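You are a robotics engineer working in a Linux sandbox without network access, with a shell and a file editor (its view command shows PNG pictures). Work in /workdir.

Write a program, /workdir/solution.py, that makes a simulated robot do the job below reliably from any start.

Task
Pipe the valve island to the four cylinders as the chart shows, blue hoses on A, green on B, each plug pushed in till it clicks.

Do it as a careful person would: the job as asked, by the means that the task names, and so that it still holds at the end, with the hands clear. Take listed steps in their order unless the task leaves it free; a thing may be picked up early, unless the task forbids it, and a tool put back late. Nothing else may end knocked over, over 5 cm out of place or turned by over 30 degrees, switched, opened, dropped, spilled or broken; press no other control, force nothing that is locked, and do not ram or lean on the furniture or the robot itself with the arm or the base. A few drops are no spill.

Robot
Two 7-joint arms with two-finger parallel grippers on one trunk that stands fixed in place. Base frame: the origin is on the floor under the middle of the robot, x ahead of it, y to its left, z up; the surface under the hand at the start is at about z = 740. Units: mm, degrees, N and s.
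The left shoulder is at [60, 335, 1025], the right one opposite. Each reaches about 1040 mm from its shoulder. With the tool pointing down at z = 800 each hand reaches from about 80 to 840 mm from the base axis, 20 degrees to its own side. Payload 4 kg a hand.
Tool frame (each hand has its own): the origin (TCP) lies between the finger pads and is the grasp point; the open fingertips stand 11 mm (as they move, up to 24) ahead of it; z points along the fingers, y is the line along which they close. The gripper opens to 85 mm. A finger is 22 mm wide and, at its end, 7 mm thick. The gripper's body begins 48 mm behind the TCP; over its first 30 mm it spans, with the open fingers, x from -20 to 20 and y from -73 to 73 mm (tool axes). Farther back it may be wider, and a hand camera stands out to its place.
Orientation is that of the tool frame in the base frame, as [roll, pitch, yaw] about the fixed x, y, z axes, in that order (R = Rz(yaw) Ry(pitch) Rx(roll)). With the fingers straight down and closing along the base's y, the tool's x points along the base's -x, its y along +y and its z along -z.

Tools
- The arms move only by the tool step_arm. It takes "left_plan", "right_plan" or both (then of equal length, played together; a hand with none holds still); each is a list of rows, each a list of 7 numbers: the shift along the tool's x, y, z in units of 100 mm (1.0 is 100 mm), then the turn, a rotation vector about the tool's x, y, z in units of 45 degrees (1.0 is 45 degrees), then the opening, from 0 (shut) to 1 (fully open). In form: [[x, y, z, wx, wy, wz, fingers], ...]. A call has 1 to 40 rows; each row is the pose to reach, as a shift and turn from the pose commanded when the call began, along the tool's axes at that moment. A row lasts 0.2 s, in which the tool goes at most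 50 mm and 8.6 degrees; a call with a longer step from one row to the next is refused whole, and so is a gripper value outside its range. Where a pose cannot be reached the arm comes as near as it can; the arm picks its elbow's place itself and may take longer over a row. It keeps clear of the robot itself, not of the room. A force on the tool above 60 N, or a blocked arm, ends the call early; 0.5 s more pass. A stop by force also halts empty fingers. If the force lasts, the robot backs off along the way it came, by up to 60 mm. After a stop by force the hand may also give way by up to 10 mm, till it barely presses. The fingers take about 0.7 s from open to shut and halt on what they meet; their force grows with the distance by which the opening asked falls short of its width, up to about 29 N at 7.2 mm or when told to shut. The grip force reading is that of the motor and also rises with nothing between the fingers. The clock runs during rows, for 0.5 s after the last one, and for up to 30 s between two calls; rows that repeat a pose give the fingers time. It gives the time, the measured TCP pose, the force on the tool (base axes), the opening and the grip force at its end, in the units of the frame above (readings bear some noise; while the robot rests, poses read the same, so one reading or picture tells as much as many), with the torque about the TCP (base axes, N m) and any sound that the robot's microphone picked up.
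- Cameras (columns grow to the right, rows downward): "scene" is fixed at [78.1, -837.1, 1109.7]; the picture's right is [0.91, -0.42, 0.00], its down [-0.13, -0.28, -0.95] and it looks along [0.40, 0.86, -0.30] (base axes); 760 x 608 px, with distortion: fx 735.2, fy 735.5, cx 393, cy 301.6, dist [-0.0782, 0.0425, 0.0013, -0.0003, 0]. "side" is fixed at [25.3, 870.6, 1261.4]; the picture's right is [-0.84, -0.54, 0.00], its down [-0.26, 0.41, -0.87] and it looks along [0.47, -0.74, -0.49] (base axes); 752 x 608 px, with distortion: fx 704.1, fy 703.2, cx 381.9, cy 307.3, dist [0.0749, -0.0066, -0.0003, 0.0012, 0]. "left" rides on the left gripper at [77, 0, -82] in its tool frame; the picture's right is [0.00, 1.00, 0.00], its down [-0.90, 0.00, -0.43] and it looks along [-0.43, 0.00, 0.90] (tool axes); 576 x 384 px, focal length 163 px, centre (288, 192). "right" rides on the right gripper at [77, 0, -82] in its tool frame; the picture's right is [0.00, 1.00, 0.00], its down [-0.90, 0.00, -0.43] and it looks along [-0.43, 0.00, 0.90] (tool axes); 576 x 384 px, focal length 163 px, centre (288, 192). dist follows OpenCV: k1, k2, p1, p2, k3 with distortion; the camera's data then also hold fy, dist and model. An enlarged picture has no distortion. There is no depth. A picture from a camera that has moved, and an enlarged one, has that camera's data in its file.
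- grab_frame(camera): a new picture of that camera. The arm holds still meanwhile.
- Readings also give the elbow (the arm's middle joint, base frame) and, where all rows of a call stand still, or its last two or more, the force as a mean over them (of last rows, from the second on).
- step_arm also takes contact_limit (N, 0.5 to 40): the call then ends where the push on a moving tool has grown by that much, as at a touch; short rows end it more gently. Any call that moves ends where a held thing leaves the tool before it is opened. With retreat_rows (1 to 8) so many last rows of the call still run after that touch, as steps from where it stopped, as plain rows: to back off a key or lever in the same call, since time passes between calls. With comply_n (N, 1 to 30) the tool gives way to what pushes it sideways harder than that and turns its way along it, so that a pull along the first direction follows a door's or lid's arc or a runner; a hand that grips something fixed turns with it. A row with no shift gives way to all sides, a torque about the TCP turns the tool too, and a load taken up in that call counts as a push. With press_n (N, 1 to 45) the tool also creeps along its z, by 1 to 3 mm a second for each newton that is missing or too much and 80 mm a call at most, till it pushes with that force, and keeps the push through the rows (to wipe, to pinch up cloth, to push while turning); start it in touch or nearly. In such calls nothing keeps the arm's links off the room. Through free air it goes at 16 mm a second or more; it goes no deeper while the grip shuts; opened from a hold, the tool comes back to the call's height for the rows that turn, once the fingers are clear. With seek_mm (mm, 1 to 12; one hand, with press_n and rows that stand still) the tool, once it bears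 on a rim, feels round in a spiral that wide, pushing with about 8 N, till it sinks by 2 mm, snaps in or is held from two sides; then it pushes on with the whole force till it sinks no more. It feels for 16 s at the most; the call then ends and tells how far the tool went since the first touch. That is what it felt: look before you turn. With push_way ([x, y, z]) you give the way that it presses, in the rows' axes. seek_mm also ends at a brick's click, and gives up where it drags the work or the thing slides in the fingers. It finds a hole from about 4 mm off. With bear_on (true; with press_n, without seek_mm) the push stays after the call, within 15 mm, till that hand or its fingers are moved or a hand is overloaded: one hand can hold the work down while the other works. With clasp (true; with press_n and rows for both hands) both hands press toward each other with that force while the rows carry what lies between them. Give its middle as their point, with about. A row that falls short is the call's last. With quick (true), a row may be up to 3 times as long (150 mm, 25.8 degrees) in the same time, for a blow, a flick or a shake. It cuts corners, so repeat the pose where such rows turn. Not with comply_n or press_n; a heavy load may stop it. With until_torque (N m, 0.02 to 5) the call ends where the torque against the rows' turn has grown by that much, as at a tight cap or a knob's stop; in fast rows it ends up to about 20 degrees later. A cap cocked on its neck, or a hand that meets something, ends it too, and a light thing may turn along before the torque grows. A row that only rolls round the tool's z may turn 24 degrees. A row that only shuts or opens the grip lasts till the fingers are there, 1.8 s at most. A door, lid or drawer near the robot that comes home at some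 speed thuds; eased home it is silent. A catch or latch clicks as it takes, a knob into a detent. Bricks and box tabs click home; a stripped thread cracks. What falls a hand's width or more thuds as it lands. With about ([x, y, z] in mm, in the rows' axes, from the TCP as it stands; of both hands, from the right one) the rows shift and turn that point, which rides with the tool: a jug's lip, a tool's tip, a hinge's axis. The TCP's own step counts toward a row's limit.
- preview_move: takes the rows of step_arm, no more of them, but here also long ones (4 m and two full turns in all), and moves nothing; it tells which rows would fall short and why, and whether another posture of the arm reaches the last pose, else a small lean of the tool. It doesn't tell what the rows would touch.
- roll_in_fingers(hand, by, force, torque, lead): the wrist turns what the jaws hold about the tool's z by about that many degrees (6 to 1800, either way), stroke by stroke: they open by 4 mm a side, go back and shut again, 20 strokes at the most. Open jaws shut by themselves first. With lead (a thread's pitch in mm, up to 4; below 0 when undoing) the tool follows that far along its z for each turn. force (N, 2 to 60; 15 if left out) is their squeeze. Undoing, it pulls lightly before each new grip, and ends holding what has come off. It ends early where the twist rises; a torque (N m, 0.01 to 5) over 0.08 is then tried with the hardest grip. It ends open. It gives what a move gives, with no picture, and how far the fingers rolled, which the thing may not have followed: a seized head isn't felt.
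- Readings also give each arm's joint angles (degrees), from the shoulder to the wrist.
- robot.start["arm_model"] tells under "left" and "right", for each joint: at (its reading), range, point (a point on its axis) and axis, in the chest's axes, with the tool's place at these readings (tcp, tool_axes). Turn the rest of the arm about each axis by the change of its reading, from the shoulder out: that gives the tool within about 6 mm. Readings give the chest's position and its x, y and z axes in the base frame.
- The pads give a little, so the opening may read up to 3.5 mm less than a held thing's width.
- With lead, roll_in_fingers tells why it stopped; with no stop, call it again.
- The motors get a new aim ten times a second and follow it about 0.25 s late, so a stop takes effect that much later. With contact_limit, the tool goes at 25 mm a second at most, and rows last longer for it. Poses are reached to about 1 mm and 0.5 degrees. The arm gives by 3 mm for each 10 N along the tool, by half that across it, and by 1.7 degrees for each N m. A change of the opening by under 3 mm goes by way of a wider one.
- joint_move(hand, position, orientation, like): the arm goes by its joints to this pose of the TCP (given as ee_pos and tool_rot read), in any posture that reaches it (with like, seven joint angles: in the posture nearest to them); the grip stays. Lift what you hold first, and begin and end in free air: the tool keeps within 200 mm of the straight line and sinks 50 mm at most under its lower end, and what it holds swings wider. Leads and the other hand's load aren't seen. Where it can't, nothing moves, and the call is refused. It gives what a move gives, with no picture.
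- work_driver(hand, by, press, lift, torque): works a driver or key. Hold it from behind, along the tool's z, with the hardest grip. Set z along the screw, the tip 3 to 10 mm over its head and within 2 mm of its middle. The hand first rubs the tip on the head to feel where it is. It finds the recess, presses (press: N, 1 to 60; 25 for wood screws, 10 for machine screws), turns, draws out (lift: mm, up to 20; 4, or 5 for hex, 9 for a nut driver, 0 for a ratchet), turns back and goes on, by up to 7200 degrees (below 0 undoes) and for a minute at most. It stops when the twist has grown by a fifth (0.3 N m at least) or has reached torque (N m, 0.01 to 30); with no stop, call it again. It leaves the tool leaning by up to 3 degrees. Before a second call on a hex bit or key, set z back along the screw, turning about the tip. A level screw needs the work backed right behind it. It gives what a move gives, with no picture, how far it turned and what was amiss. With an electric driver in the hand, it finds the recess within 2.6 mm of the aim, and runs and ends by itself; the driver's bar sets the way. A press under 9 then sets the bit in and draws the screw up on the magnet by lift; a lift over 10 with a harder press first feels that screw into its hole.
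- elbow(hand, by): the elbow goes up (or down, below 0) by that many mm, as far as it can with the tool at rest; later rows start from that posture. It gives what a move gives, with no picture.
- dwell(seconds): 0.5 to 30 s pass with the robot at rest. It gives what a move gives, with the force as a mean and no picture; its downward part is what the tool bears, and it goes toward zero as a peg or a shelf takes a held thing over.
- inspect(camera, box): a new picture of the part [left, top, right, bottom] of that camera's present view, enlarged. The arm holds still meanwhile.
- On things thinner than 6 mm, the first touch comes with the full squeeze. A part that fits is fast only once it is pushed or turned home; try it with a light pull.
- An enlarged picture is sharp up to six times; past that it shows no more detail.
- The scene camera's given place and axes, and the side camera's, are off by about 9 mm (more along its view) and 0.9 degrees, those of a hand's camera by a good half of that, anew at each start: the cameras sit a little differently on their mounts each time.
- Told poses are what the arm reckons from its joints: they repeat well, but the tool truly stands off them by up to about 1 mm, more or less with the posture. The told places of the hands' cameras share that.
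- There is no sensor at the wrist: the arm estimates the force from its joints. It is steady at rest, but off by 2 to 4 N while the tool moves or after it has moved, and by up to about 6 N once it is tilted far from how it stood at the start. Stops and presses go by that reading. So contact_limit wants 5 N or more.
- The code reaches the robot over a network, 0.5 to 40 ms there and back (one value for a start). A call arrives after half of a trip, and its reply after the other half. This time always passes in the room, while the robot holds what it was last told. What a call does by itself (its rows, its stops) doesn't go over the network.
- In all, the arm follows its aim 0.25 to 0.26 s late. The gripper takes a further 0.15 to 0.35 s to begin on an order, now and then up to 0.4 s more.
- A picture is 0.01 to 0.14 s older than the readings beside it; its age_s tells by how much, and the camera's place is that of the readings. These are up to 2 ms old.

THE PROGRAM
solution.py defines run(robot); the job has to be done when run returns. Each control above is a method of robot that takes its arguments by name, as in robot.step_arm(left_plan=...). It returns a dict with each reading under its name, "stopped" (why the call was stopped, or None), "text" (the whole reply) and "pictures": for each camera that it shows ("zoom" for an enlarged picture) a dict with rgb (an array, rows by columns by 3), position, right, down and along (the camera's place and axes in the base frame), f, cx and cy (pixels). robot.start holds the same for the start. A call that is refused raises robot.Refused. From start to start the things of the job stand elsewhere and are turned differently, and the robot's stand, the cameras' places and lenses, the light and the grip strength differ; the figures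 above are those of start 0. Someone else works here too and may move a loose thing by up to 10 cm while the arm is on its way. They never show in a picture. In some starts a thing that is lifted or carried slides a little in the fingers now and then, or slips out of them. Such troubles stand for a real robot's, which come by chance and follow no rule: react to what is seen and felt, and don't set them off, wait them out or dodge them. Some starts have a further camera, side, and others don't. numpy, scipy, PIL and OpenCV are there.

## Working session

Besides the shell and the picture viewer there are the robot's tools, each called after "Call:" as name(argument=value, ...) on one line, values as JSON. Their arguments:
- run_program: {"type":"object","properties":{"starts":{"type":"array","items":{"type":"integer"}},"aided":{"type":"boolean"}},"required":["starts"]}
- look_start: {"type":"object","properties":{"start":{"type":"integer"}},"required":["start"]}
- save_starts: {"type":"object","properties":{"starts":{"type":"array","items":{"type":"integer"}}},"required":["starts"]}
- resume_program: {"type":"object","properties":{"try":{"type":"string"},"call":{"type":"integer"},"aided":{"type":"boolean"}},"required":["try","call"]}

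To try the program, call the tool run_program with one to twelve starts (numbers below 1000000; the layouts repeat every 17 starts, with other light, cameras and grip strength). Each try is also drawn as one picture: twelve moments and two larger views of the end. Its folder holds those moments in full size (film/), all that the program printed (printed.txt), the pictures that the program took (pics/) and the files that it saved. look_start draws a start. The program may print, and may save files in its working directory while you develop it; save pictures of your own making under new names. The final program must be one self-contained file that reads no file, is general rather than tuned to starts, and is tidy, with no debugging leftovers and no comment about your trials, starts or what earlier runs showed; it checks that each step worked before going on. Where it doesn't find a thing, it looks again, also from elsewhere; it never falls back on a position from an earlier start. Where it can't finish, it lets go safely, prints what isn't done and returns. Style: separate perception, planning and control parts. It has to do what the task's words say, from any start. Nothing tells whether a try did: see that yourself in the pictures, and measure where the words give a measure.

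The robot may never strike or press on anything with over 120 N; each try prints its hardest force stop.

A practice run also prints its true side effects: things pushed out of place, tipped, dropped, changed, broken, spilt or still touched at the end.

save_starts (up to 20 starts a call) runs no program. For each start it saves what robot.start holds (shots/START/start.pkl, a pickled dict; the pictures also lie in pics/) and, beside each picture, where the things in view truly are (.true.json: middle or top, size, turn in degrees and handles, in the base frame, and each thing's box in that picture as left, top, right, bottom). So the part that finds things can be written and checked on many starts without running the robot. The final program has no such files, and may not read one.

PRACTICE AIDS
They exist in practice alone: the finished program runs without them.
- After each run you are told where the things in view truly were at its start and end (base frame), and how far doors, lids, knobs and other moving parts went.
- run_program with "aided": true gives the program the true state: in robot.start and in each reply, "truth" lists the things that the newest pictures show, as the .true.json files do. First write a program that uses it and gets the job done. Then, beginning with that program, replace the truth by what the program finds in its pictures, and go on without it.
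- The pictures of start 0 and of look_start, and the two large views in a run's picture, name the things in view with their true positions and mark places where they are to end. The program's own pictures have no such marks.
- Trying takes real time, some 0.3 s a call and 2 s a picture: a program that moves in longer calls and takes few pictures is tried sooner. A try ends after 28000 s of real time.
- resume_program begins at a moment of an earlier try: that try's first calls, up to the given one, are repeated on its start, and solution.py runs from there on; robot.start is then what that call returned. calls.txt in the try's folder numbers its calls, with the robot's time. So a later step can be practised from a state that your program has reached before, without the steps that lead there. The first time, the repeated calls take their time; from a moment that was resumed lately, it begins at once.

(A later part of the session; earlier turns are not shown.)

Call:
run_program(starts=[0], aided=true)

```text
start 0: the program ran to its end; ended at 10 s after 14 calls; force stops 0; side effects: none; picture: runs/002_start0/film.png
truly, at the start (base frame, mm): blue air hose middle [398.0, 330.0, 743.0]; blue hose plug middle [399.0, 514.0, 747.0], turned 3.0 degrees; blue hose plug middle [346.0, 153.0, 747.0], turned -14.0 degrees; green air hose middle [389.0, 310.0, 745.0]; green hose plug middle [334.0, 488.0, 747.0], turned 16.0 degrees; green hose plug middle [411.0, 125.0, 747.0], turned 8.0 degrees; blue air hose middle [448.0, 266.0, 743.0]; blue hose plug middle [436.0, 453.0, 747.0], turned 0.0 degrees; blue hose plug middle [436.0, 80.0, 747.0], turned 0.0 degrees; green air hose middle [519.0, 251.0, 743.0]; green hose plug middle [541.0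, 436.0, 747.0], turned -18.0 degrees; green hose plug middle [483.0, 67.0, 747.0], turned -9.0 degrees; blue air hose middle [318.0, -58.0, 743.0]; blue hose plug middle [289.0, 127.0, 747.0], turned 3.0 degrees; blue hose plug middle [326.0, -245.0, 747.0], turned 6.0 degrees; green air hose middle [371.0, -146.0, 743.0]
truly, at the end (base frame, mm): blue air hose middle [398.0, 330.0, 743.0]; blue hose plug middle [399.0, 514.0, 747.0], turned 3.0 degrees; blue hose plug middle [346.0, 153.0, 747.0], turned -14.0 degrees; green air hose middle [389.0, 310.0, 745.0]; green hose plug middle [334.0, 488.0, 747.0], turned 16.0 degrees; green hose plug middle [411.0, 125.0, 747.0], turned 8.0 degrees; blue air hose middle [448.0, 266.0, 743.0]; blue hose plug middle [436.0, 453.0, 747.0], turned 0.0 degrees; blue hose plug middle [436.0, 80.0, 747.0], turned 0.0 degrees; green air hose middle [519.0, 251.0, 743.0]; green hose plug middle [541.0, 436.0, 747.0], turned -18.0 degrees; green hose plug middle [483.0, 67.0, 747.0], turned -9.0 degrees; blue air hose middle [318.0, -58.0, 743.0]; blue hose plug middle [289.0, 127.0, 747.0], turned 3.0 degrees; blue hose plug middle [326.0, -245.0, 747.0], turned 6.0 degrees; green air hose middle [371.0, -146.0, 743.0]
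.033e-01, 3.000e-04, 4.290e-01]), 'along': array([ 4.290e-01,  7.000e-04, -9.033e-01]), 'f': 326.2, 'cx': 0.0, 'cy': 264.0, 'age_s': 0.031, 'rgb': (384, 576, 3)}
t: 8.7
left_ee_pos: [436.7, 80.4, 790.3]
left_tool_rot: [179.9, 0.2, 90.1]
left_ft_force: [0.1, 1.1, 0.1]
left_moment: [-0.03, -0.08, 0.08]
left_grip_width: 33.6
left_finger_force: 0.1
left_joint angles: [-7.4, 76.3, -86.1, 103.1, 77.5, 83.0, 175.4]
left_elbow: [462.1, 393.0, 1131.0]
right_ee_pos: [299.8, -400.1, 1050.1]
right_tool_rot: [179.9, 0.1, -180.0]
right_ft_force: [0.3, 0.2, 1.3]
right_moment: [-0.08, 0.08, -0.01]
right_grip_width: 85.2
right_finger_force: 0.1
right_joint angles: [-85.9, 42.2, -120.6, 111.2, 35.4, 92.8, 139.3]
right_elbow: [65.0, -609.1, 1339.9]
left joints allow a turn about the tool's z of: [0.0, -360.0]
chest position: [-0.0, -0.1, 1024.8]
chest axes: [[1.0, 0.0, 0.0], [0.0, 1.0, 0.0], [0.0, 0.0, 1.0]] ['stopped', 'text', 't', 'left_ee_pos', 'left_tool_rot', 'left_ft_force', 'left_moment', 'left_grip_width', 'left_finger_force', 'left_joint angles', 'left_elbow', 'right_ee_pos', 'right_tool_rot', 'right_ft_force', 'right_moment', 'right_grip_width', 'right_finger_force', 'right_joint angles', 'right_elbow', "left joints allow a turn about the tool's z of", 'chest position', 'chest axes', 'truth', 'pictures'] []
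t: 10.0
left_ee_pos: [434.9, 79.6, 769.9]
left_tool_rot: [179.9, 0.2, 90.1]
left_ft_force: [1.1, 0.7, 1.6]
left_moment: [-0.22, 0.16, 0.01]
left_grip_width: 21.6
left_finger_force: 0.1
left_joint angles: [-7.0, 77.7, -84.0, 103.8, 79.5, 81.2, 174.6]
left_elbow: [464.9, 390.8, 1120.1]
right_ee_pos: [299.7, -400.2, 1050.2]
right_tool_rot: [180.0, 0.0, -180.0]
right_ft_force: [0.1, -0.5, -0.2]
right_moment: [0.03, 0.1, -0.01]
right_grip_width: 85.2
right_finger_force: 0.0
right_joint angles: [-85.9, 42.2, -120.6, 111.2, 35.4, 92.8, 139.3]
right_elbow: [65.0, -609.1, 1339.9]
left joints allow a turn about the tool's z of: [0.0, -360.0]
chest position: [-0.0, -0.1, 1024.8]
chest axes: [[1.0, 0.0, 0.0], [0.0, 1.0, 0.0], [0.0, 0.0, 1.0]] ['stopped', 'text', 't', 'left_ee_pos', 'left_tool_rot', 'left_ft_force', 'left_moment', 'left_grip_width', 'left_finger_force', 'left_joint angles', 'left_elbow', 'right_ee_pos', 'right_tool_rot', 'right_ft_force', 'right_moment', 'right_grip_width', 'right_finger_force', 'right_joint angles', 'right_elbow', "left joints allow a turn about the tool's z of", 'chest position', 'chest axes', 'truth', 'pictures'] []
every row is in reach
```

```bash
cd /workdir; ls -R runs | head -60; cat runs/002_start0/calls.txt | cut -c1-200; grep -n "pictures\|zoom" runs/002_start0/printed.txt | cut -c1-400 | head; cat runs/002_start0/pics/*zoom.json
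```

```text
runs:
002_start0

runs/002_start0:
calls.txt
film
film.png
pics
printed.txt
solution.py

runs/002_start0/film:
00_0s.png
01_0s.png
02_0s.png
03_6s.png
04_6s.png
05_6s.png
06_6s.png
07_6s.png
08_6s.png
09_10s.png
10_10s.png
11_10s.png

runs/002_start0/pics:
000_left.json
000_left.png
000_right.json
000_right.png
000_scene.json
000_scene.png
000_side.json
000_side.png
004_left.json
004_left.png
005_zoom.json
005_zoom.png
006_zoom.json
006_zoom.png
007_zoom.json
007_zoom.png
008_zoom.json
008_zoom.png
010_zoom.json
010_zoom.png
012_zoom.json
012_zoom.png
013_zoom.json
013_zoom.png
014_zoom.json
014_zoom.png
1 3.4 s step_arm
2 5.5 s step_arm
3 5.5 s grab_frame
4 5.6 s inspect
5 5.6 s inspect
6 5.6 s inspect
7 5.6 s inspect
8 8.7 s step_arm
9 8.7 s inspect
10 10.0 s step_arm
11 10.0 s inspect
12 10.0 s inspect
13 10.0 s inspect
14 10.1 s preview_move
21:chest axes: [[1.0, -0.0001, -0.0001], [0.0001, 1.0, 0.0], [0.0001, 0.0, 1.0]] ['stopped', 'text', 't', 'left_ee_pos', 'left_tool_rot', 'left_ft_force', 'left_moment', 'left_grip_width', 'left_finger_force', 'left_joint angles', 'left_elbow', 'right_ee_pos', 'right_tool_rot', 'right_ft_force', 'right_moment', 'right_grip_width', 'right_finger_force', 'right_joint angles', 'right_elbow', "right j
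41:chest axes: [[1.0, 0.0, 0.0], [0.0, 1.0, 0.0], [0.0, 0.0, 1.0]] ['stopped', 'text', 't', 'left_ee_pos', 'left_tool_rot', 'left_ft_force', 'left_moment', 'left_grip_width', 'left_finger_force', 'left_joint angles', 'left_elbow', 'right_ee_pos', 'right_tool_rot', 'right_ft_force', 'right_moment', 'right_grip_width', 'right_finger_force', 'right_joint angles', 'right_elbow', "left joints allow a t
66:chest axes: [[1.0, 0.0, 0.0], [0.0, 1.0, 0.0], [0.0, 0.0, 1.0]] ['stopped', 'text', 't', 'left_ee_pos', 'left_tool_rot', 'left_ft_force', 'left_moment', 'left_grip_width', 'left_finger_force', 'left_joint angles', 'left_elbow', 'right_ee_pos', 'right_tool_rot', 'right_ft_force', 'right_moment', 'right_grip_width', 'right_finger_force', 'right_joint angles', 'right_elbow', "left joints allow a t
86:chest axes: [[1.0, 0.0, 0.0], [0.0, 1.0, 0.0], [0.0, 0.0, 1.0]] ['stopped', 'text', 't', 'left_ee_pos', 'left_tool_rot', 'left_ft_force', 'left_moment', 'left_grip_width', 'left_finger_force', 'left_joint angles', 'left_elbow', 'right_ee_pos', 'right_tool_rot', 'right_ft_force', 'right_moment', 'right_grip_width', 'right_finger_force', 'right_joint angles', 'right_elbow', "left joints allow a t
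{"position": [442.0, 150.4, 911.2], "right": [-0.0004, 1.0, 0.0006], "down": [0.9034, 0.0001, 0.4287], "along": [0.4287, 0.0008, -0.9034], "f": 489.3, "cx": 288.0, "cy": 276.0, "age_s": 0.027}{"position": [441.8, 150.4, 911.1], "right": [-0.0005, 1.0, 0.0006], "down": [0.9035, 0.0001, 0.4286], "along": [0.4286, 0.0008, -0.9035], "f": 978.6, "cx": 288.0, "cy": 312.0, "age_s": 0.014}{"position": [441.8, 150.5, 910.9], "right": [-0.0005, 1.0, 0.0006], "down": [0.9034, 0.0002, 0.4288], "along": [0.4288, 0.0007, -0.9034], "f": 326.2, "cx": 576.0, "cy": 264.0, "age_s": 0.044}{"position": [441.8, 150.5, 910.9], "right": [-0.0005, 1.0, 0.0005], "down": [0.9033, 0.0003, 0.429], "along": [0.429, 0.0007, -0.9033], "f": 326.2, "cx": 0.0, "cy": 264.0, "age_s": 0.031}{"position": [435.2, 158.1, 871.0], "right": [1.0, 0.0014, 0.0016], "down": [0.0006, -0.9011, 0.4336], "along": [0.002, -0.4336, -0.9011], "f": 489.3, "cx": 288.0, "cy": 156.0, "age_s": 0.018}{"position": [433.7, 157.1, 850.7], "right": [1.0, 0.001, 0.0014], "down": [0.0003, -0.9014, 0.4331], "along": [0.0016, -0.4331, -0.9014], "f": 489.3, "cx": 288.0, "cy": 96.0, "age_s": 0.038}{"position": [78.1, -837.1, 1109.7], "right": [0.9057, -0.424, 0.0], "down": [-0.1291, -0.2757, -0.9525], "along": [0.4039, 0.8627, -0.3045], "f": 2218.3, "cx": 510.7, "cy": 460.2, "age_s": 0.059}{"position": [25.3, 870.6, 1261.4], "right": [-0.8437, -0.5368, 0.0], "down": [-0.2614, 0.4108, -0.8735], "along": [0.4689, -0.7369, -0.4869], "f": 2036.2, "cx": 223.4, "cy": 510.7, "age_s": 0.076}
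```

```bash
cd /workdir; cat > mont.py <<'E'
import sys,cv2,numpy as np,os
# mont.py out cols w files...
out,cols,w=sys.argv[1],int(sys.argv[2]),int(sys.argv[3]); fs=sys.argv[4:]
ims=[]
for f in fs:
    im=cv2.imread(f); h=int(im.shape[0]*w/im.shape[1]); im=cv2.resize(im,(w,h),interpolation=cv2.INTER_AREA if w<im.shape[1] else cv2.INTER_CUBIC)
    cv2.putText(im,os.path.basename(f)[:-4],(4,14),0,0.45,(0,0,255),1); ims.append(im)
rows=[]
for i in range(0,len(ims),cols):
    r=ims[i:i+cols]; H=max(a.shape[0] for a in r)
    r=[np.pad(a,((0,H-a.shape[0]),(0,0),(0,0))) for a in r]+[np.zeros((H,w,3),np.uint8)]*(cols-len(r))
    rows.append(np.hstack(r))
cv2.imwrite(out,np.vstack(rows))
E
python3 mont.py tmp/a.png 3 576 runs/002_start0/pics/004_left.png runs/002_start0/pics/*zoom.png
```

```text
(no output)
```

View /workdir/tmp/a.png

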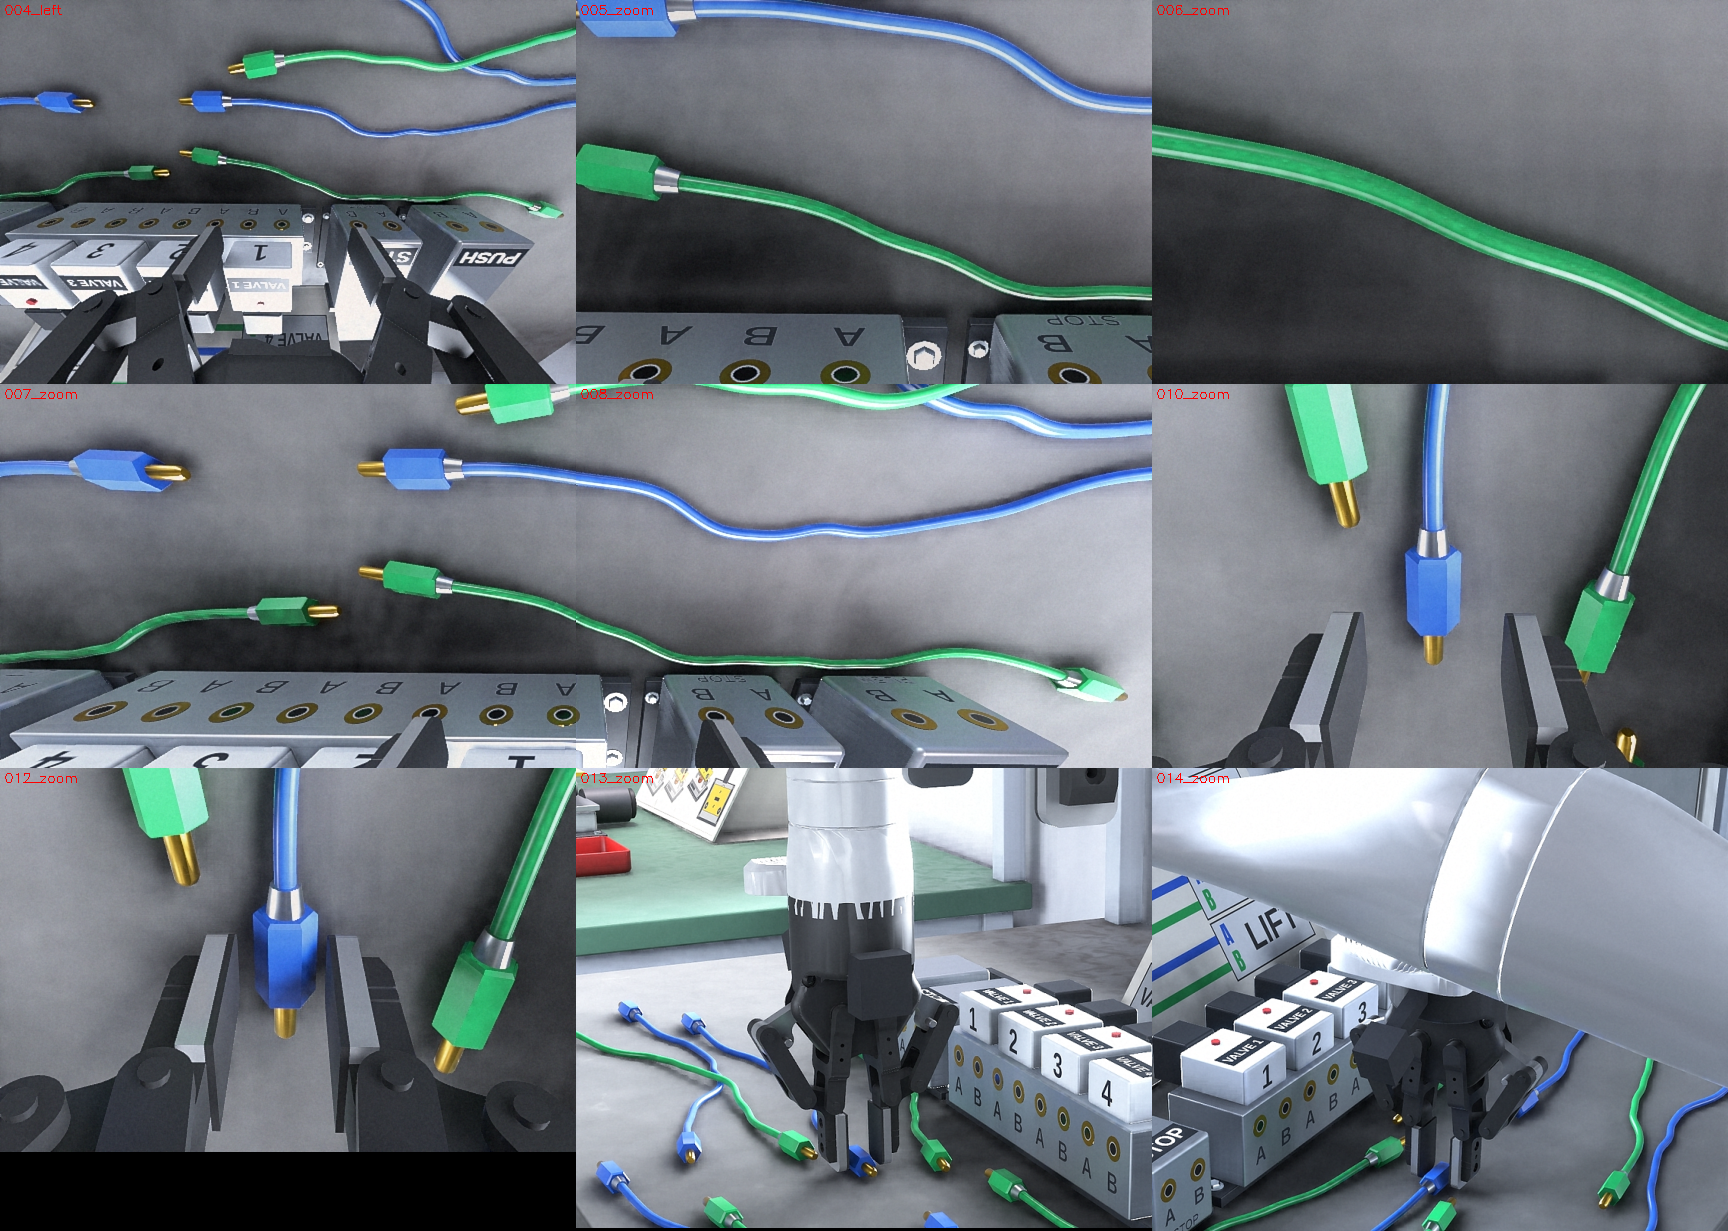

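```bash
cd /workdir; cat > xlib.py <<'E'
import numpy as np, pickle, time, cv2
from scipy.spatial.transform import Rotation as Rot
np.set_printoptions(precision=2,suppress=True,linewidth=200)
def down(head,pitch=0.,roll=0.):
    return Rot.from_euler('z',head,degrees=True)*Rot.from_euler('y',-pitch,degrees=True)*Rot.from_euler('x',roll,degrees=True)*Rot.from_euler('xyz',[180,0,180],degrees=True)
class A:
    def __init__(s,robot,h):
        s.r=robot;s.h=h;s.st=robot.start;s.sync();s.g=s.st[h+'_grip_width']/85.2 if s.st[h+'_finger_force']<5 else 0
        s.g=min(s.g,1)
    def meas(s): return np.array(s.st[s.h+'_ee_pos']),Rot.from_euler('xyz',s.st[s.h+'_tool_rot'],degrees=True)
    def sync(s): s.p,s.R=s.meas()
    def move(s,p=None,R=None,g=None,step=40,hold=0,**kw):
        p=s.p if p is None else np.array(p,float);R=s.R if R is None else R
        if g is not None:s.g=g
        d=s.R.inv().apply(p-s.p); w=(s.R.inv()*R).as_rotvec(degrees=True)
        n=int(max(np.linalg.norm(d)/step,np.linalg.norm(w)/8))+1
        rows=[list(d*(i+1)/n/100)+list(w*(i+1)/n/45)+[s.g] for i in range(n)]
        rows+=[rows[-1]]*hold
        t=time.time()
        s.st=s.r.step_arm(**{s.h+'_plan':rows},**kw); s.p,s.R=p,R
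        s.rep(time.time()-t)
        if s.st['stopped'] or 'press_n' in kw: s.sync()
    def rep(s,dt=0):
        mp,mR=s.meas();h=s.h
        extra={k:v for k,v in s.st.items() if not k.startswith(('left','right','chest')) and k not in('text','t','pictures','truth') and v is not None}
        print('%s t%.1f(%.1fs)'%(h[0],s.st['t'],dt),mp,'e',mp-s.p,(mR*s.R.inv()).as_rotvec(degrees=True),'F',s.st[h+'_ft_force'],'g',s.st[h+'_grip_width'],s.st[h+'_finger_force'],'j',np.round(s.st[h+'_joint angles']).astype(int),extra)
    def look(s,pt,z):
        p,R=s.meas(); q=R.inv().apply(np.array(pt)-p)-[77.5,0,-81.7]
        al=np.array([-.4305,0,.9026]);dn=np.array([-.9026,0,-.4305])
        u=288+163.1*q[1]/(q@al);v=192+163.1*(q@dn)/(q@al);w,h=576/z,384/z
        l=int(np.clip(u-w/2,0,576-w));t=int(np.clip(v-h/2,0,384-h))
        return s.r.inspect(camera=s.h,box=[l,t,int(l+w),int(t+h)])
E
cat xlib.py - > solution.py <<'E'
def run(robot):
    L=A(robot,'left');R=A(robot,'right')
    R.move([300,-400,1050],down(0))
    L.move([420,90,900],down(0,20),g=1); L.look([550,90,778],1.5); L.look([550,90,778],2)
    L.move([520,90,950],down(0,40),g=1); L.look([700,90,850],2)
    for p,r,t in [([490,150,815],down(0),150),([490,250,815],down(0),270),([490,100,815],down(40),180),([490,290,815],down(-40),220),([480,200,820],down(0,35),200),([480,50,820],down(0,35),50),([480,-90,820],down(0,35),-90),([480,300,820],down(0,35),300)]:
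        L.move(p,r); L.move(hold=1); L.look([550,t,778],2)
    L.move([540,300,880],down(0,0));L.look([570,280,795],3)
    L.move([436,80,850],down(-90,0),g=0.4)
    for hd in (-90,-45,0,45,90):
        L.move([436,80,790],down(hd,0),g=0.8,hold=2);L.look([436,80,747],6)
    L.move([436,80,790],down(0,35),g=0.8,hold=2);L.look([436,80,747],6)
    L.move([380,30,790],down(0,0),g=0,hold=2);L.look([380,30,775],4)
    L.move([380,30,750],step=2,contact_limit=6)
    L.move([380,30,790],g=13/85,hold=3);L.look([380,30,775],4)
    L.move([380,30,750],step=2,contact_limit=6)
    L.move([380,30,790],g=30/85,hold=3);L.look([380,30,775],4)
    L.move([380,30,750],step=2,contact_limit=6)
    L.move([380,30,790])
E
```

```text
(no output)
```

Call:
run_program(starts=[0], aided=true)

```text
start 0: the program ran to its end; ended at 66 s after 55 calls; force stops 0; side effects: none; picture: runs/003_start0/film.png
truly, at the start (base frame, mm): blue air hose middle [398.0, 330.0, 743.0]; blue hose plug middle [399.0, 514.0, 747.0], turned 3.0 degrees; blue hose plug middle [346.0, 153.0, 747.0], turned -14.0 degrees; green air hose middle [389.0, 310.0, 745.0]; green hose plug middle [334.0, 488.0, 747.0], turned 16.0 degrees; green hose plug middle [411.0, 125.0, 747.0], turned 8.0 degrees; blue air hose middle [448.0, 266.0, 743.0]; blue hose plug middle [436.0, 453.0, 747.0], turned 0.0 degrees; blue hose plug middle [436.0, 80.0, 747.0], turned 0.0 degrees; green air hose middle [519.0, 251.0, 743.0]; green hose plug middle [541.0, 436.0, 747.0], turned -18.0 degrees; green hose plug middle [483.0, 67.0, 747.0], turned -9.0 degrees; blue air hose middle [318.0, -58.0, 743.0]; blue hose plug middle [289.0, 127.0, 747.0], turned 3.0 degrees; blue hose plug middle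 [326.0, -245.0, 747.0], turned 6.0 degrees; green air hose middle [371.0, -146.0, 743.0]
truly, at the end (base frame, mm): blue air hose middle [398.0, 330.0, 743.0]; blue hose plug middle [399.0, 514.0, 747.0], turned 3.0 degrees; blue hose plug middle [346.0, 153.0, 747.0], turned -14.0 degrees; green air hose middle [389.0, 310.0, 745.0]; green hose plug middle [334.0, 488.0, 747.0], turned 16.0 degrees; green hose plug middle [411.0, 125.0, 747.0], turned 8.0 degrees; blue air hose middle [448.0, 266.0, 743.0]; blue hose plug middle [436.0, 453.0, 747.0], turned 0.0 degrees; blue hose plug middle [436.0, 80.0, 747.0], turned 0.0 degrees; green air hose middle [519.0, 251.0, 743.0]; green hose plug middle [541.0, 436.0, 747.0], turned -18.0 degrees; green hose plug middle [483.0, 67.0, 747.0], turned -9.0 degrees; blue air hose middle [318.0, -58.0, 743.0]; blue hose plug middle [289.0, 127.0, 747.0], turned 3.0 degrees; blue hose plug middle [326.0, -245.0, 747.0], turned 6.0 degrees; green air hose middle [371.0, -146.0, 743.0]
103  80  87 130] {}
l t41.7(1.4s) [435.8  80.3 789.7] e [-0.2  0.3 -0.3] [ 0.1 -0.  -0.1] F [2.3, -0.1, 0.2] g 67.5 0.1 j [ -7  76 -86 103  78  84  85] {}
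l t43.9(1.3s) [435.9  80.3 789.5] e [-0.1  0.3 -0.5] [0.21 0.07 0.  ] F [1.9, 0.4, 0.5] g 67.5 0.1 j [ -7  73 -83 103  75  80  42] {}
l t46.0(1.1s) [435.8  80.2 790. ] e [-0.2  0.2  0. ] [ 0.2  0.1 -0.1] F [0.0, -0.3, 0.7] g 67.5 0.1 j [ -6  70 -78 103  72  75  -2] {}
l t49.4(2.4s) [435.9  79.9 789.7] e [-0.1 -0.1 -0.3] [0.08 0.2  0.06] F [-0.7, 2.6, 0.8] g 67.5 0.1 j [  9  64 -66 129 108  82  40] {}
l t51.3(1.3s) [379.7  29.4 790.3] e [-0.3 -0.6  0.3] [ 0.   0.1 -0.1] F [0.6, 0.2, -0.1] g 0.0 21.4 j [  2  69 -79 105  72  74  77] {}
l t55.2(3.0s) [379.5  30.2 763.6] e [-0.5  0.2 13.6] [ 0.1 -0.  -0.1] F [0.8, 0.7, 1.4] g 0.0 21.6 j [  3  72 -76 106  76  73  75] {'stopped': "stopped in row 17 (left hand): the force on the tool changed by as much as was asked; the commanded pose now lies on the row's line, as far along as the tool got", 'stopped in row 17 (left hand)': "the force on the tool changed by as much as was asked; the commanded pose now lies on the row's line, as far along as the tool got"}
l t56.5(1.4s) [380.4  29.8 789.8] e [ 0.4 -0.2 -0.2] [0. 0. 0.] F [0.1, -0.4, -0.3] g 12.9 0.1 j [  2  69 -78 105  72  74  77] {}
l t60.5(2.5s) [380.6  29.9 763.8] e [ 0.6 -0.1 13.8] [0. 0. 0.] F [1.5, 0.0, 0.0] g 12.9 0.1 j [  3  72 -76 106  75  72  76] {'stopped': "stopped in row 17 (left hand): the force on the tool changed by as much as was asked; the commanded pose now lies on the row's line, as far along as the tool got", 'stopped in row 17 (left hand)': "the force on the tool changed by as much as was asked; the commanded pose now lies on the row's line, as far along as the tool got"}
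l t61.8(1.1s) [379.2  29.6 790.3] e [-0.8 -0.4  0.3] [0. 0. 0.] F [1.2, 0.6, -0.3] g 30.0 0.0 j [  2  69 -78 106  72  74  77] {}
l t65.7(2.4s) [379.6  29.9 763.2] e [-0.4 -0.1 13.2] [0. 0. 0.] F [0.1, 1.5, 0.4] g 30.0 0.0 j [  3  72 -76 106  75  72  76] {'stopped': "stopped in row 17 (left hand): the force on the tool changed by as much as was asked; the commanded pose now lies on the row's line, as far along as the tool got", 'stopped in row 17 (left hand)': "the force on the tool changed by as much as was asked; the commanded pose now lies on the row's line, as far along as the tool got"}
l t66.4(1.0s) [380.   29.7 790.2] e [ 0.  -0.3  0.2] [-0.1  0.  -0. ] F [0.8, 0.8, 0.7] g 30.0 0.0 j [  2  69 -78 106  72  74  77] {}
```

```bash
cd /workdir; head -24 runs/003_start0/printed.txt | cut -c1-170; python3 mont.py tmp/a.png 4 480 runs/003_start0/pics/*zoom.png
```

```text
r t3.6(2.1s) [ 299.3 -400.5 1050.3] e [-0.7 -0.5  0.3] [ 0.1 -0.1  0. ] F [0.3, 0.2, -0.4] g 85.2 0.1 j [ -86   42 -121  111   35   93  139] {}
l t5.5(1.2s) [419.   90.1 899.7] e [-1.   0.1 -0.3] [ 0.09  0.1  -0.07] F [-0.4, 1.5, 0.0] g 85.2 0.0 j [ 39  19  -5 118  30  32 112] {}
l t6.7(0.8s) [519.7  90.  949.9] e [-0.3  0.  -0.1] [-0.23  0.3  -0.19] F [0.4, 3.5, -0.6] g 85.2 0.1 j [ 56  20  18 118  60  21  86] {}
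l t8.5(1.3s) [490.5 149.7 815.6] e [ 0.5 -0.3  0.6] [-0.1  0.1  0. ] F [0.7, 0.6, -0.3] g 85.2 0.1 j [  6  40 -25 100  22  45 138] {}
l t9.4(0.6s) [490.2 150.2 815.2] e [0.2 0.2 0.2] [-0.1  0.1  0.1] F [0.4, 0.6, -0.1] g 85.2 0.1 j [  7  40 -25 100  22  45 138] {}
l t10.6(0.8s) [489.4 250.2 814.9] e [-0.6  0.2 -0.1] [-0.2  0.1  0. ] F [0.2, 1.8, 0.6] g 85.2 0.1 j [ -8  38 -26 106  24  42 148] {}
l t11.5(1.1s) [489.9 249.7 815.1] e [-0.1 -0.3  0.1] [-0.1  0.1  0.1] F [0.3, 1.7, 0.4] g 85.2 0.0 j [ -7  38 -26 106  24  42 148] {}
l t13.3(1.3s) [489.6  99.7 815. ] e [-0.4 -0.3  0. ] [0. 0. 0.] F [0.2, 1.5, 0.5] g 85.2 0.1 j [ 20  41 -14  96  12  45 102] {}
l t14.3(0.6s) [489.8  99.9 814.9] e [-0.2 -0.1 -0.1] [-0.08 -0.06 -0.2 ] F [0.0, 0.9, 1.1] g 85.2 0.1 j [ 19  41 -14  96  12  45 102] {}
l t17.0(1.5s) [489.6 289.9 815.3] e [-0.4 -0.1  0.3] [-0.22  0.05 -0.3 ] F [0.1, -0.5, 2.3] g 85.2 0.0 j [-26  45 -48 106  44  49 176] {}
l t17.9(1.0s) [489.6 289.5 815.1] e [-0.4 -0.5  0.1] [-0.14 -0.01 -0.1 ] F [0.0, -0.9, 2.4] g 85.2 0.1 j [-26  45 -48 106  44  49 176] {}
l t20.6(1.7s) [480.1 200.  820. ] e [0.1 0.  0. ] [ 0.  -0.1  0.1] F [4.1, 2.4, 0.0] g 85.2 0.0 j [ 63  39  48 140  30 -24 119] {}
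l t21.6(0.6s) [480.1 200.  820.1] e [0.1 0.  0.1] [-0.  -0.1  0. ] F [4.6, 2.5, -0.2] g 85.2 0.1 j [ 63  39  48 140  30 -24 119] {}
l t22.9(0.8s) [480.1  49.2 819.9] e [ 0.1 -0.8 -0.1] [ 0.16 -0.1   0.11] F [1.4, 0.8, -0.6] g 85.2 0.0 j [ 78  42  42 122  21   0 108] {}
l t23.8(1.1s) [480.   49.5 820.3] e [ 0.  -0.5  0.3] [-0.  -0.1  0. ] F [0.7, 0.7, -0.4] g 85.2 0.1 j [ 78  42  42 122  21   0 108] {}
l t25.2(1.0s) [479.1 -90.4 819.3] e [-0.9 -0.4 -0.7] [ 0.25 -0.1   0.17] F [2.7, 1.5, 0.1] g 85.2 0.0 j [ 81  48  34  99  16  21 105] {}
l t26.1(0.4s) [479.4 -90.7 819.8] e [-0.6 -0.7 -0.2] [-0.  -0.1 -0. ] F [2.5, 1.6, -0.2] g 85.2 0.1 j [ 81  48  34  99  16  20 105] {}
l t28.8(1.9s) [480.  300.1 820.6] e [0.  0.1 0.6] [-0.  -0.1 -0. ] F [2.9, 0.8, 0.9] g 85.2 0.1 j [ 41  38  47 145  38 -37 132] {}
l t29.8(0.9s) [480.4 299.7 820.6] e [ 0.4 -0.3  0.6] [-0.  -0.1 -0. ] F [3.0, 1.0, 0.4] g 85.2 0.1 j [ 41  38  47 145  38 -37 132] {}
l t33.1(2.3s) [539.7 300.  880.3] e [-0.3  0.   0.3] [ 0.2 -0.2  0.2] F [1.0, 0.3, -0.9] g 85.2 0.0 j [-13  36 -26  93  19  55 160] {}
l t36.1(1.5s) [436.3  79.5 849.9] e [ 0.3 -0.5 -0.1] [ 0.   0.1 -0.1] F [1.5, 0.9, 0.1] g 33.6 0.2 j [ -7  77 -97 100  76  95 176] {}
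l t37.4(1.2s) [436.5  80.3 789.7] e [ 0.5  0.3 -0.3] [ 0.1  0.1 -0.1] F [-0.5, 1.2, -1.1] g 67.5 0.0 j [ -7  82 -93 103  82  91 174] {}
l t39.6(1.3s) [435.8  79.7 790. ] e [-0.2 -0.3  0. ] [ 0.14 -0.14 -0.3 ] F [1.0, 0.8, 0.8] g 67.5 0.1 j [ -7  79 -90 103  80  87 130] {}
l t41.7(1.4s) [435.8  80.3 789.7] e [-0.2  0.3 -0.3] [ 0.1 -0.  -0.1] F [2.3, -0.1, 0.2] g 67.5 0.1 j [ -7  76 -86 103  78  84  85] {}
```

View /workdir/tmp/a.png

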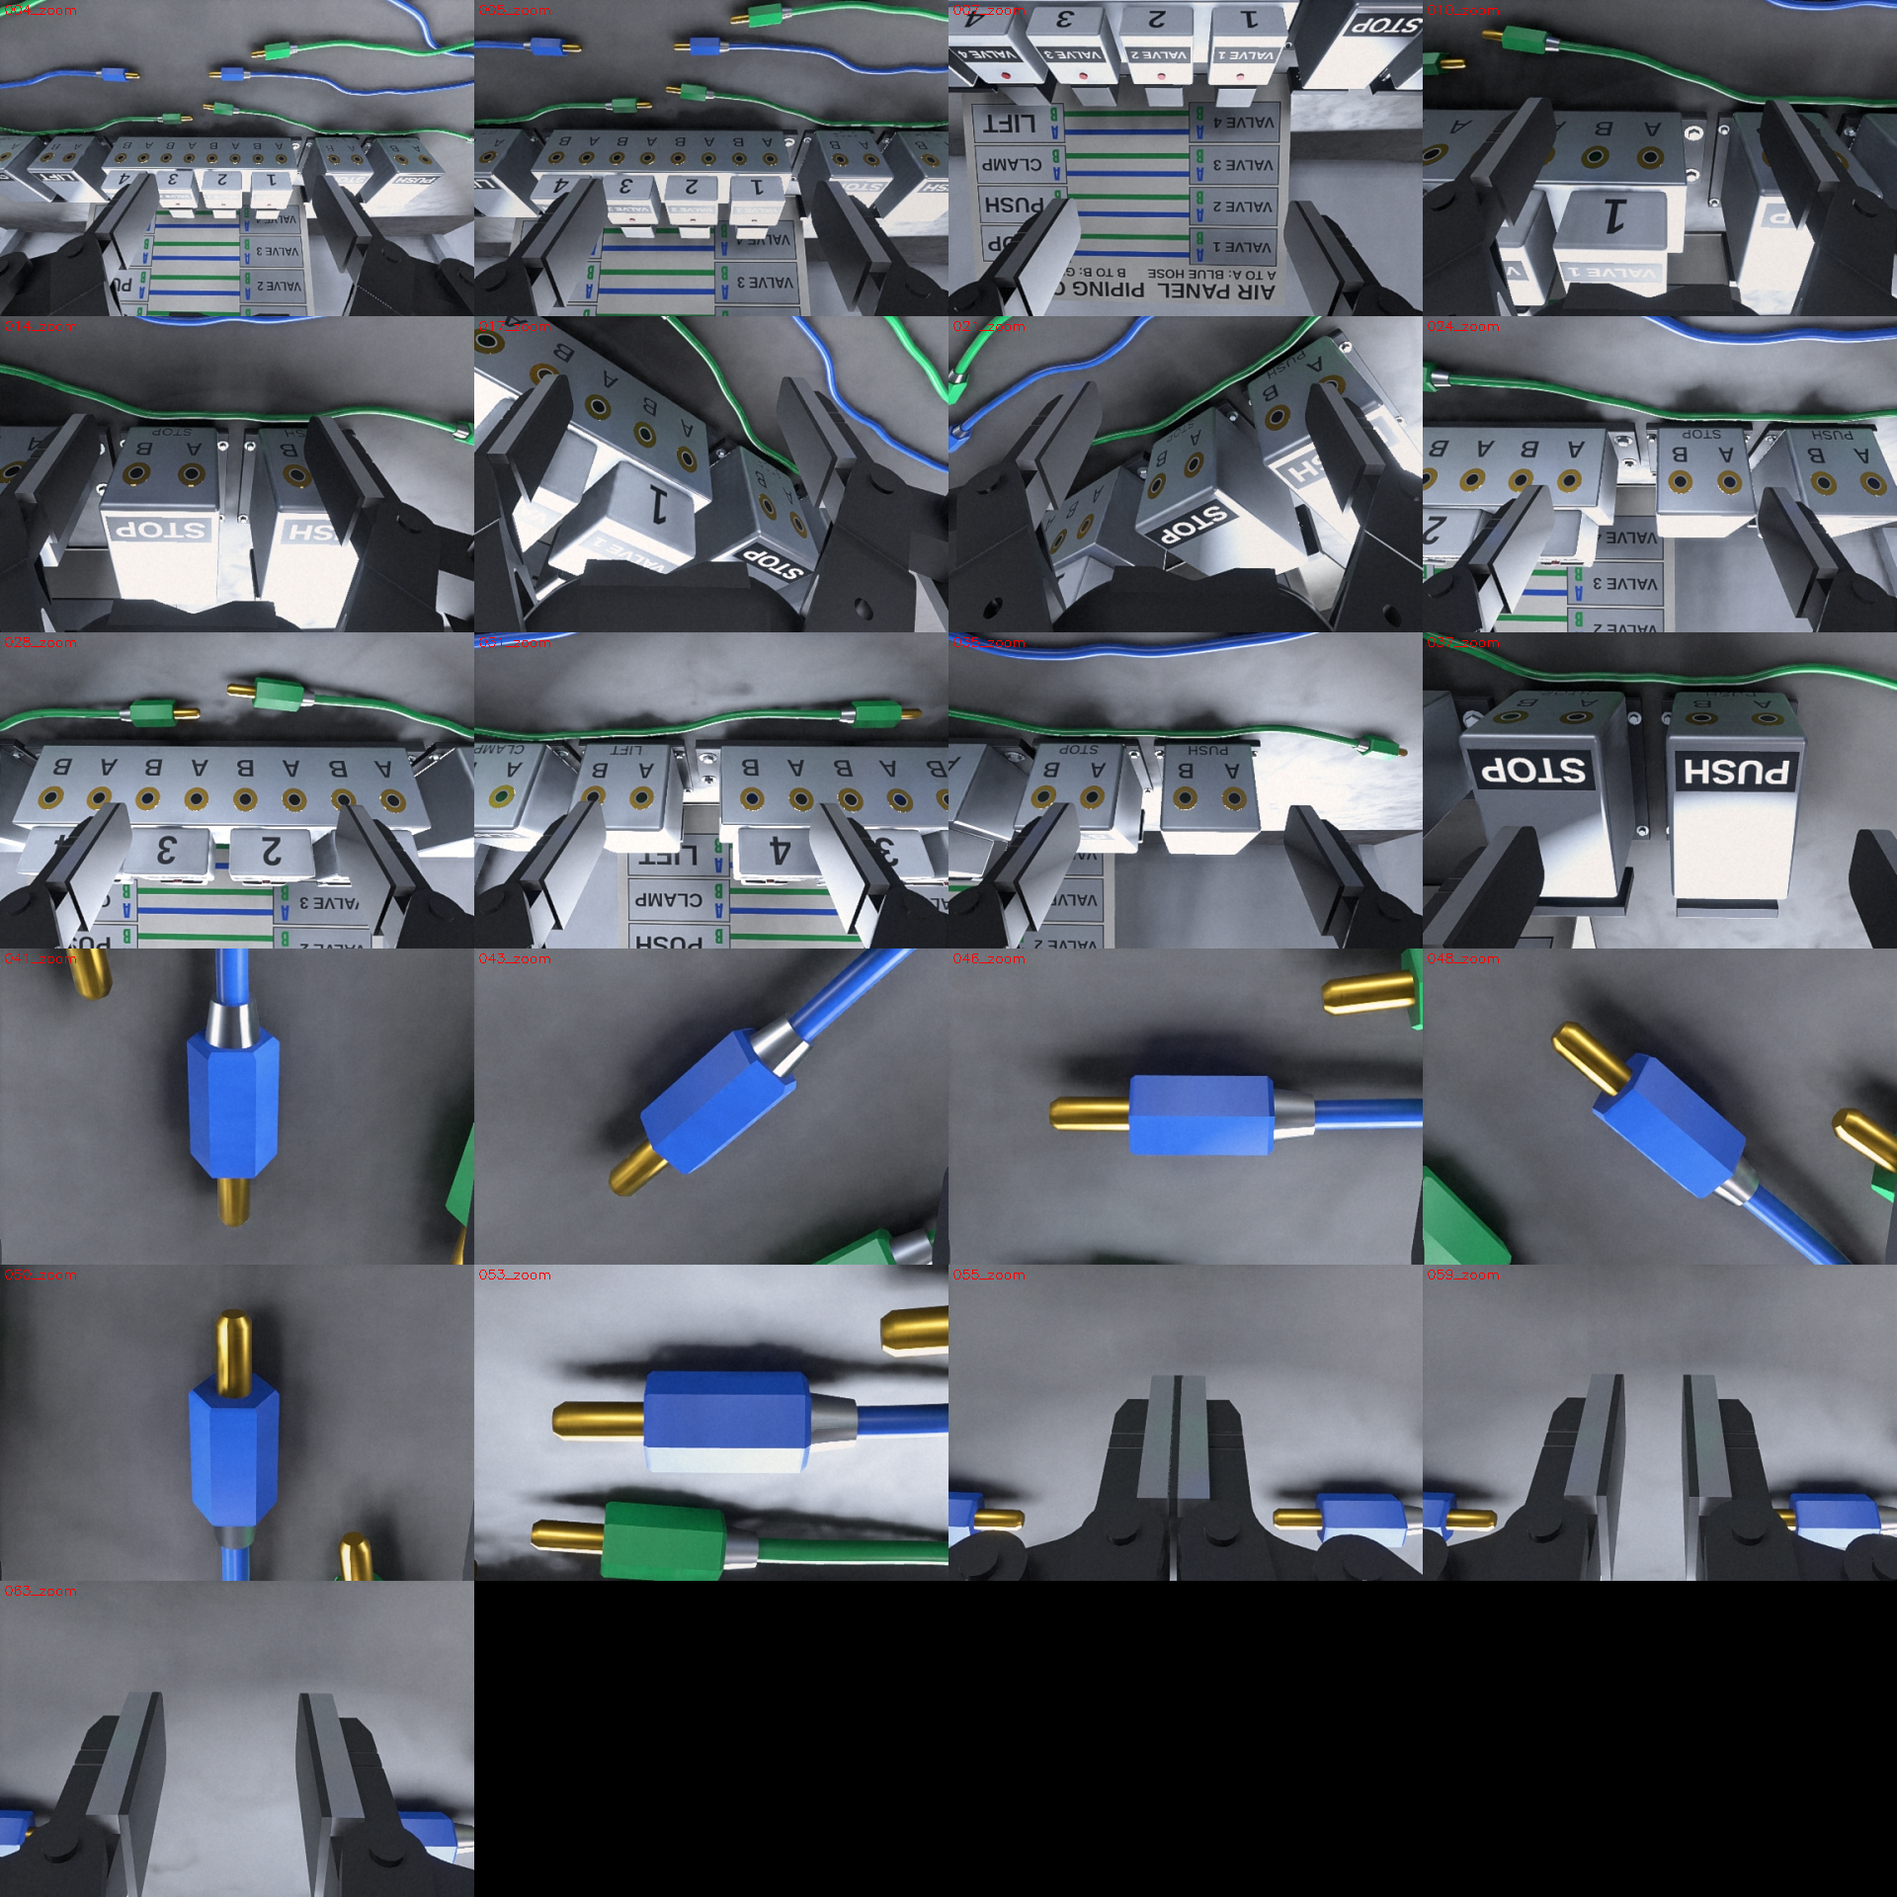

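```bash
cd /workdir; cat > t1.py <<'E'
import numpy as np,cv2,json,glob
from scipy.spatial.transform import Rotation as Rot
from scipy.optimize import least_squares
from scipy import ndimage as ndi
np.set_printoptions(precision=2,suppress=True,linewidth=200)
def load(f):
    j=json.load(open(f[:-4]+'.json')); j['rgb']=cv2.imread(f)[:,:,::-1].copy()
    j['R']=np.array([j['right'],j['down'],j['along']]).T; j['p']=np.array(j['position']); return j
def balance(rgb):
    a=rgb.astype(np.float32); m=a.mean(2); ok=(m>40)&(m<220)
    g=np.median(a[ok]/m[ok][:,None],axis=0); return a/g
def rings(v):
    a=cv2.GaussianBlur(balance(v['rgb']),(0,0),0.7)
    y=(np.minimum(a[...,0],a[...,1]*1.25)-a[...,2])/(a.max(2)+25)
    m=(y>0.25).astype(np.uint8)
    cs,h=cv2.findContours(m,cv2.RETR_CCOMP,cv2.CHAIN_APPROX_NONE)
    out=[]
    for c,hh in zip(cs,h[0] if h is not None else []):
        if hh[3]>=0 or hh[2]<0 or len(c)<15: continue
        e=cv2.fitEllipse(c)
        if abs(cv2.contourArea(c)/(np.pi/4*e[1][0]*e[1][1])-1)<0.03: out.append((*e[0],*e[1]))
    return np.array(out).reshape(-1,4)
fs=sorted(glob.glob('runs/003_start0/pics/*zoom.png'))
V=[load(f) for f in fs]
def ray(v,u,x):
    R=v['R']@Rot.from_rotvec(x[:3],degrees=True).as_matrix(); p=v['p']+v['R']@x[3:6]
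    d=R@np.array([(u[0]+.5-v['cx'])/v['f'],(u[1]+.5-v['cy'])/v['f'],1]); return p,d/np.linalg.norm(d)
if __name__=='__main__':
    obs=[]
    for i,v in enumerate(V[:12]):
        r=rings(v)
        P=[]
        for u in r:
            p,d=ray(v,u,np.zeros(6)); q=p+d*(780-p[2])/d[2]; obs.append((i,u,q)); P.append(q[:2])
        print(i,len(r))
    ys=np.array([o[2][1] for o in obs]); o=np.argsort(ys); lab=np.zeros(len(ys),int); lab[o[1:]]=np.cumsum(np.diff(ys[o])>10)
    n=lab.max()+1
    x0=np.r_[np.zeros(6),np.concatenate([np.mean([obs[k][2] for k in np.where(lab==j)[0]],0) for j in range(n)])]
    def res(x):
        r=[]
        for (i,u,q),l in zip(obs,lab):
            p,d=ray(V[i],u,x); r.append(np.cross(x[6+3*l:9+3*l]-p,d)/0.3)
        return np.r_[np.concatenate(r),x[:3]/.5,x[3:6]/4,(x[8::3]-780)/20]
    s=least_squares(res,x0,loss='soft_l1'); x=s.x
    print(x[:6],np.sqrt(np.diag(np.linalg.inv(s.jac.T@s.jac)))[:6],np.std(s.fun)*.3)
    P=x[6:].reshape(-1,3)
    for j in range(n):
        ds=[max(obs[k][1][2:])*((P[j]-V[obs[k][0]]['p'])@V[obs[k][0]]['R'][:,2])/V[obs[k][0]]['f'] for k in np.where(lab==j)[0]]
        print(P[j],(lab==j).sum(),np.linalg.norm(P[j]-P[j-1]).round(2),np.min(ds).round(1))
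E
python3 t1.py; python3 -c "
import cv2,numpy as np
a=cv2.imread('runs/003_start0/pics/014_zoom.png')[150:230,130:280];b=cv2.imread('runs/003_start0/pics/028_zoom.png')[160:240,200:350]
cv2.imwrite('tmp/a.png',cv2.resize(np.hstack([a,b]),None,fx=4,fy=4,interpolation=cv2.INTER_CUBIC))"
```

```text
0 1
1 11
2 0
3 2
4 3
5 4
6 4
7 7
8 7
9 6
10 4
11 0
[-2.63 -0.58 -1.99 -3.2   1.35 -1.23] [0.18 0.15 0.12 0.84 1.2  1.01] 5.0081054490225725
[ 622.06 -295.08  780.  ] 1 666.47 26.0
[ 607.87 -157.27  780.  ] 1 138.54 21.7
[ 618.24 -129.52  780.  ] 1 29.63 25.2
[580.58 -96.35 780.  ] 1 50.19 18.2
[597.73 -58.6  780.  ] 1 41.47 20.4
[556.41 -48.65 794.85] 2 45.02 15.5
[574.46 -23.46 785.43] 3 32.39 15.9
[570.25  12.91 785.48] 3 36.62 15.4
[565.08  47.42 786.06] 4 34.9 14.7
[617.15  20.84 780.  ] 1 58.78 25.1
[554.72  87.4  791.63] 4 92.0 13.6
[537.33 139.28 801.55] 8 55.61 12.5
[588.27 176.11 780.  ] 1 66.45 22.0
[535.95 210.85 800.35] 9 66.02 13.2
[538.85 242.45 796.28] 2 32.0 15.7
[532.86 296.37 798.68] 3 54.3 13.7
[541.07 304.3  793.36] 2 12.58 17.5
[594.46 338.28 780.  ] 1 64.68 20.2
[582.28 370.21 780.  ] 1 34.17 22.8
```

View /workdir/tmp/a.png

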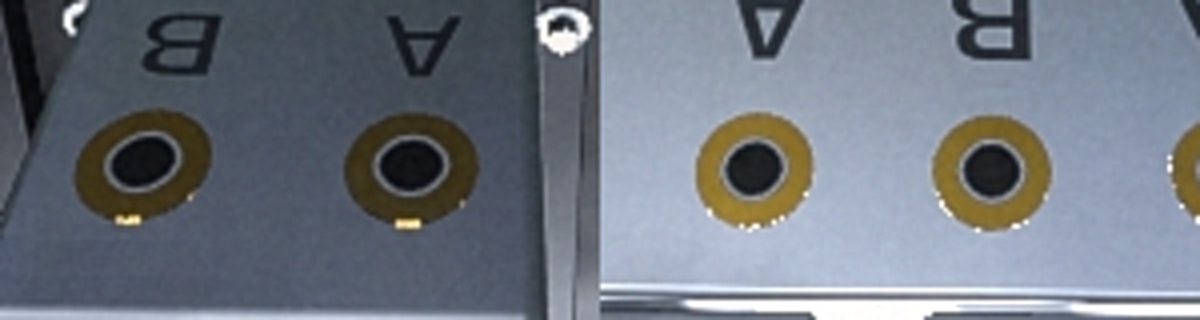

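```bash
cd /workdir; sed -i 's/780/800/g' t1.py; python3 t1.py | tail -18
```

```text
11 0
[ 0.74 -0.59 -0.23  3.94  1.12  8.77] [0.16 0.15 0.09 0.68 0.98 0.82] 5.405231986506479
[ 490.6  -180.46  800.  ] 1 505.08 13.1
[ 491.15 -118.39  800.  ] 1 62.07 11.6
[491.6  -69.51 800.  ] 1 48.89 11.3
[508.3  -42.43 794.54] 3 32.28 13.4
[508.73 -17.54 794.46] 3 24.89 13.6
[508.86   7.35 794.6 ] 3 24.89 13.1
[530.86  28.54 786.49] 2 31.6 13.9
[531.35  57.97 786.37] 3 29.43 13.5
[531.47  87.2  786.47] 3 29.24 13.0
[531.63 116.97 786.13] 4 29.77 12.8
[531.35 145.7  786.55] 5 28.74 13.7
[534.17 148.1  784.24] 2 4.36 16.0
[532.9  217.72 785.56] 11 69.65 14.4
[491.89 275.24 800.  ] 1 72.1 12.9
[533.42 301.94 785.59] 5 51.44 14.8
[492.33 324.61 800.  ] 1 49.1 11.4
```

```bash
cd /workdir; sed -i 's/800/786/g' t1.py; python3 t1.py | tail -17
```

```text
[ 0.17 -0.66 -0.43  3.09 -0.95  6.51] [0.07 0.06 0.05 0.38 0.57 0.3 ] 0.09682910802868498
[ 533.31 -218.58  786.  ] 1 549.14 17.7
[ 533.08 -131.7   786.  ] 1 86.88 15.5
[533.92 -63.79 785.68] 3 67.91 15.2
[533.79 -33.82 785.7 ] 3 29.97 15.0
[534.02  -3.69 785.62] 3 30.13 14.3
[533.56  26.45 785.77] 2 30.15 14.1
[532.99  25.67 786.  ] 1 0.99 17.2
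[533.71  56.39 785.76] 3 30.73 13.6
[533.59  86.35 785.75] 4 29.96 13.1
[533.46 116.45 785.64] 4 30.1 12.9
[533.68 146.51 785.6 ] 6 30.06 13.8
[533.53 214.47 785.65] 6 67.96 15.0
[533.56 244.51 785.58] 5 30.04 14.4
[533.55 301.59 785.55] 5 57.08 14.8
[532.48 331.32 786.  ] 1 29.75 15.1
[532.12 330.56 786.  ] 1 0.85 17.9
```

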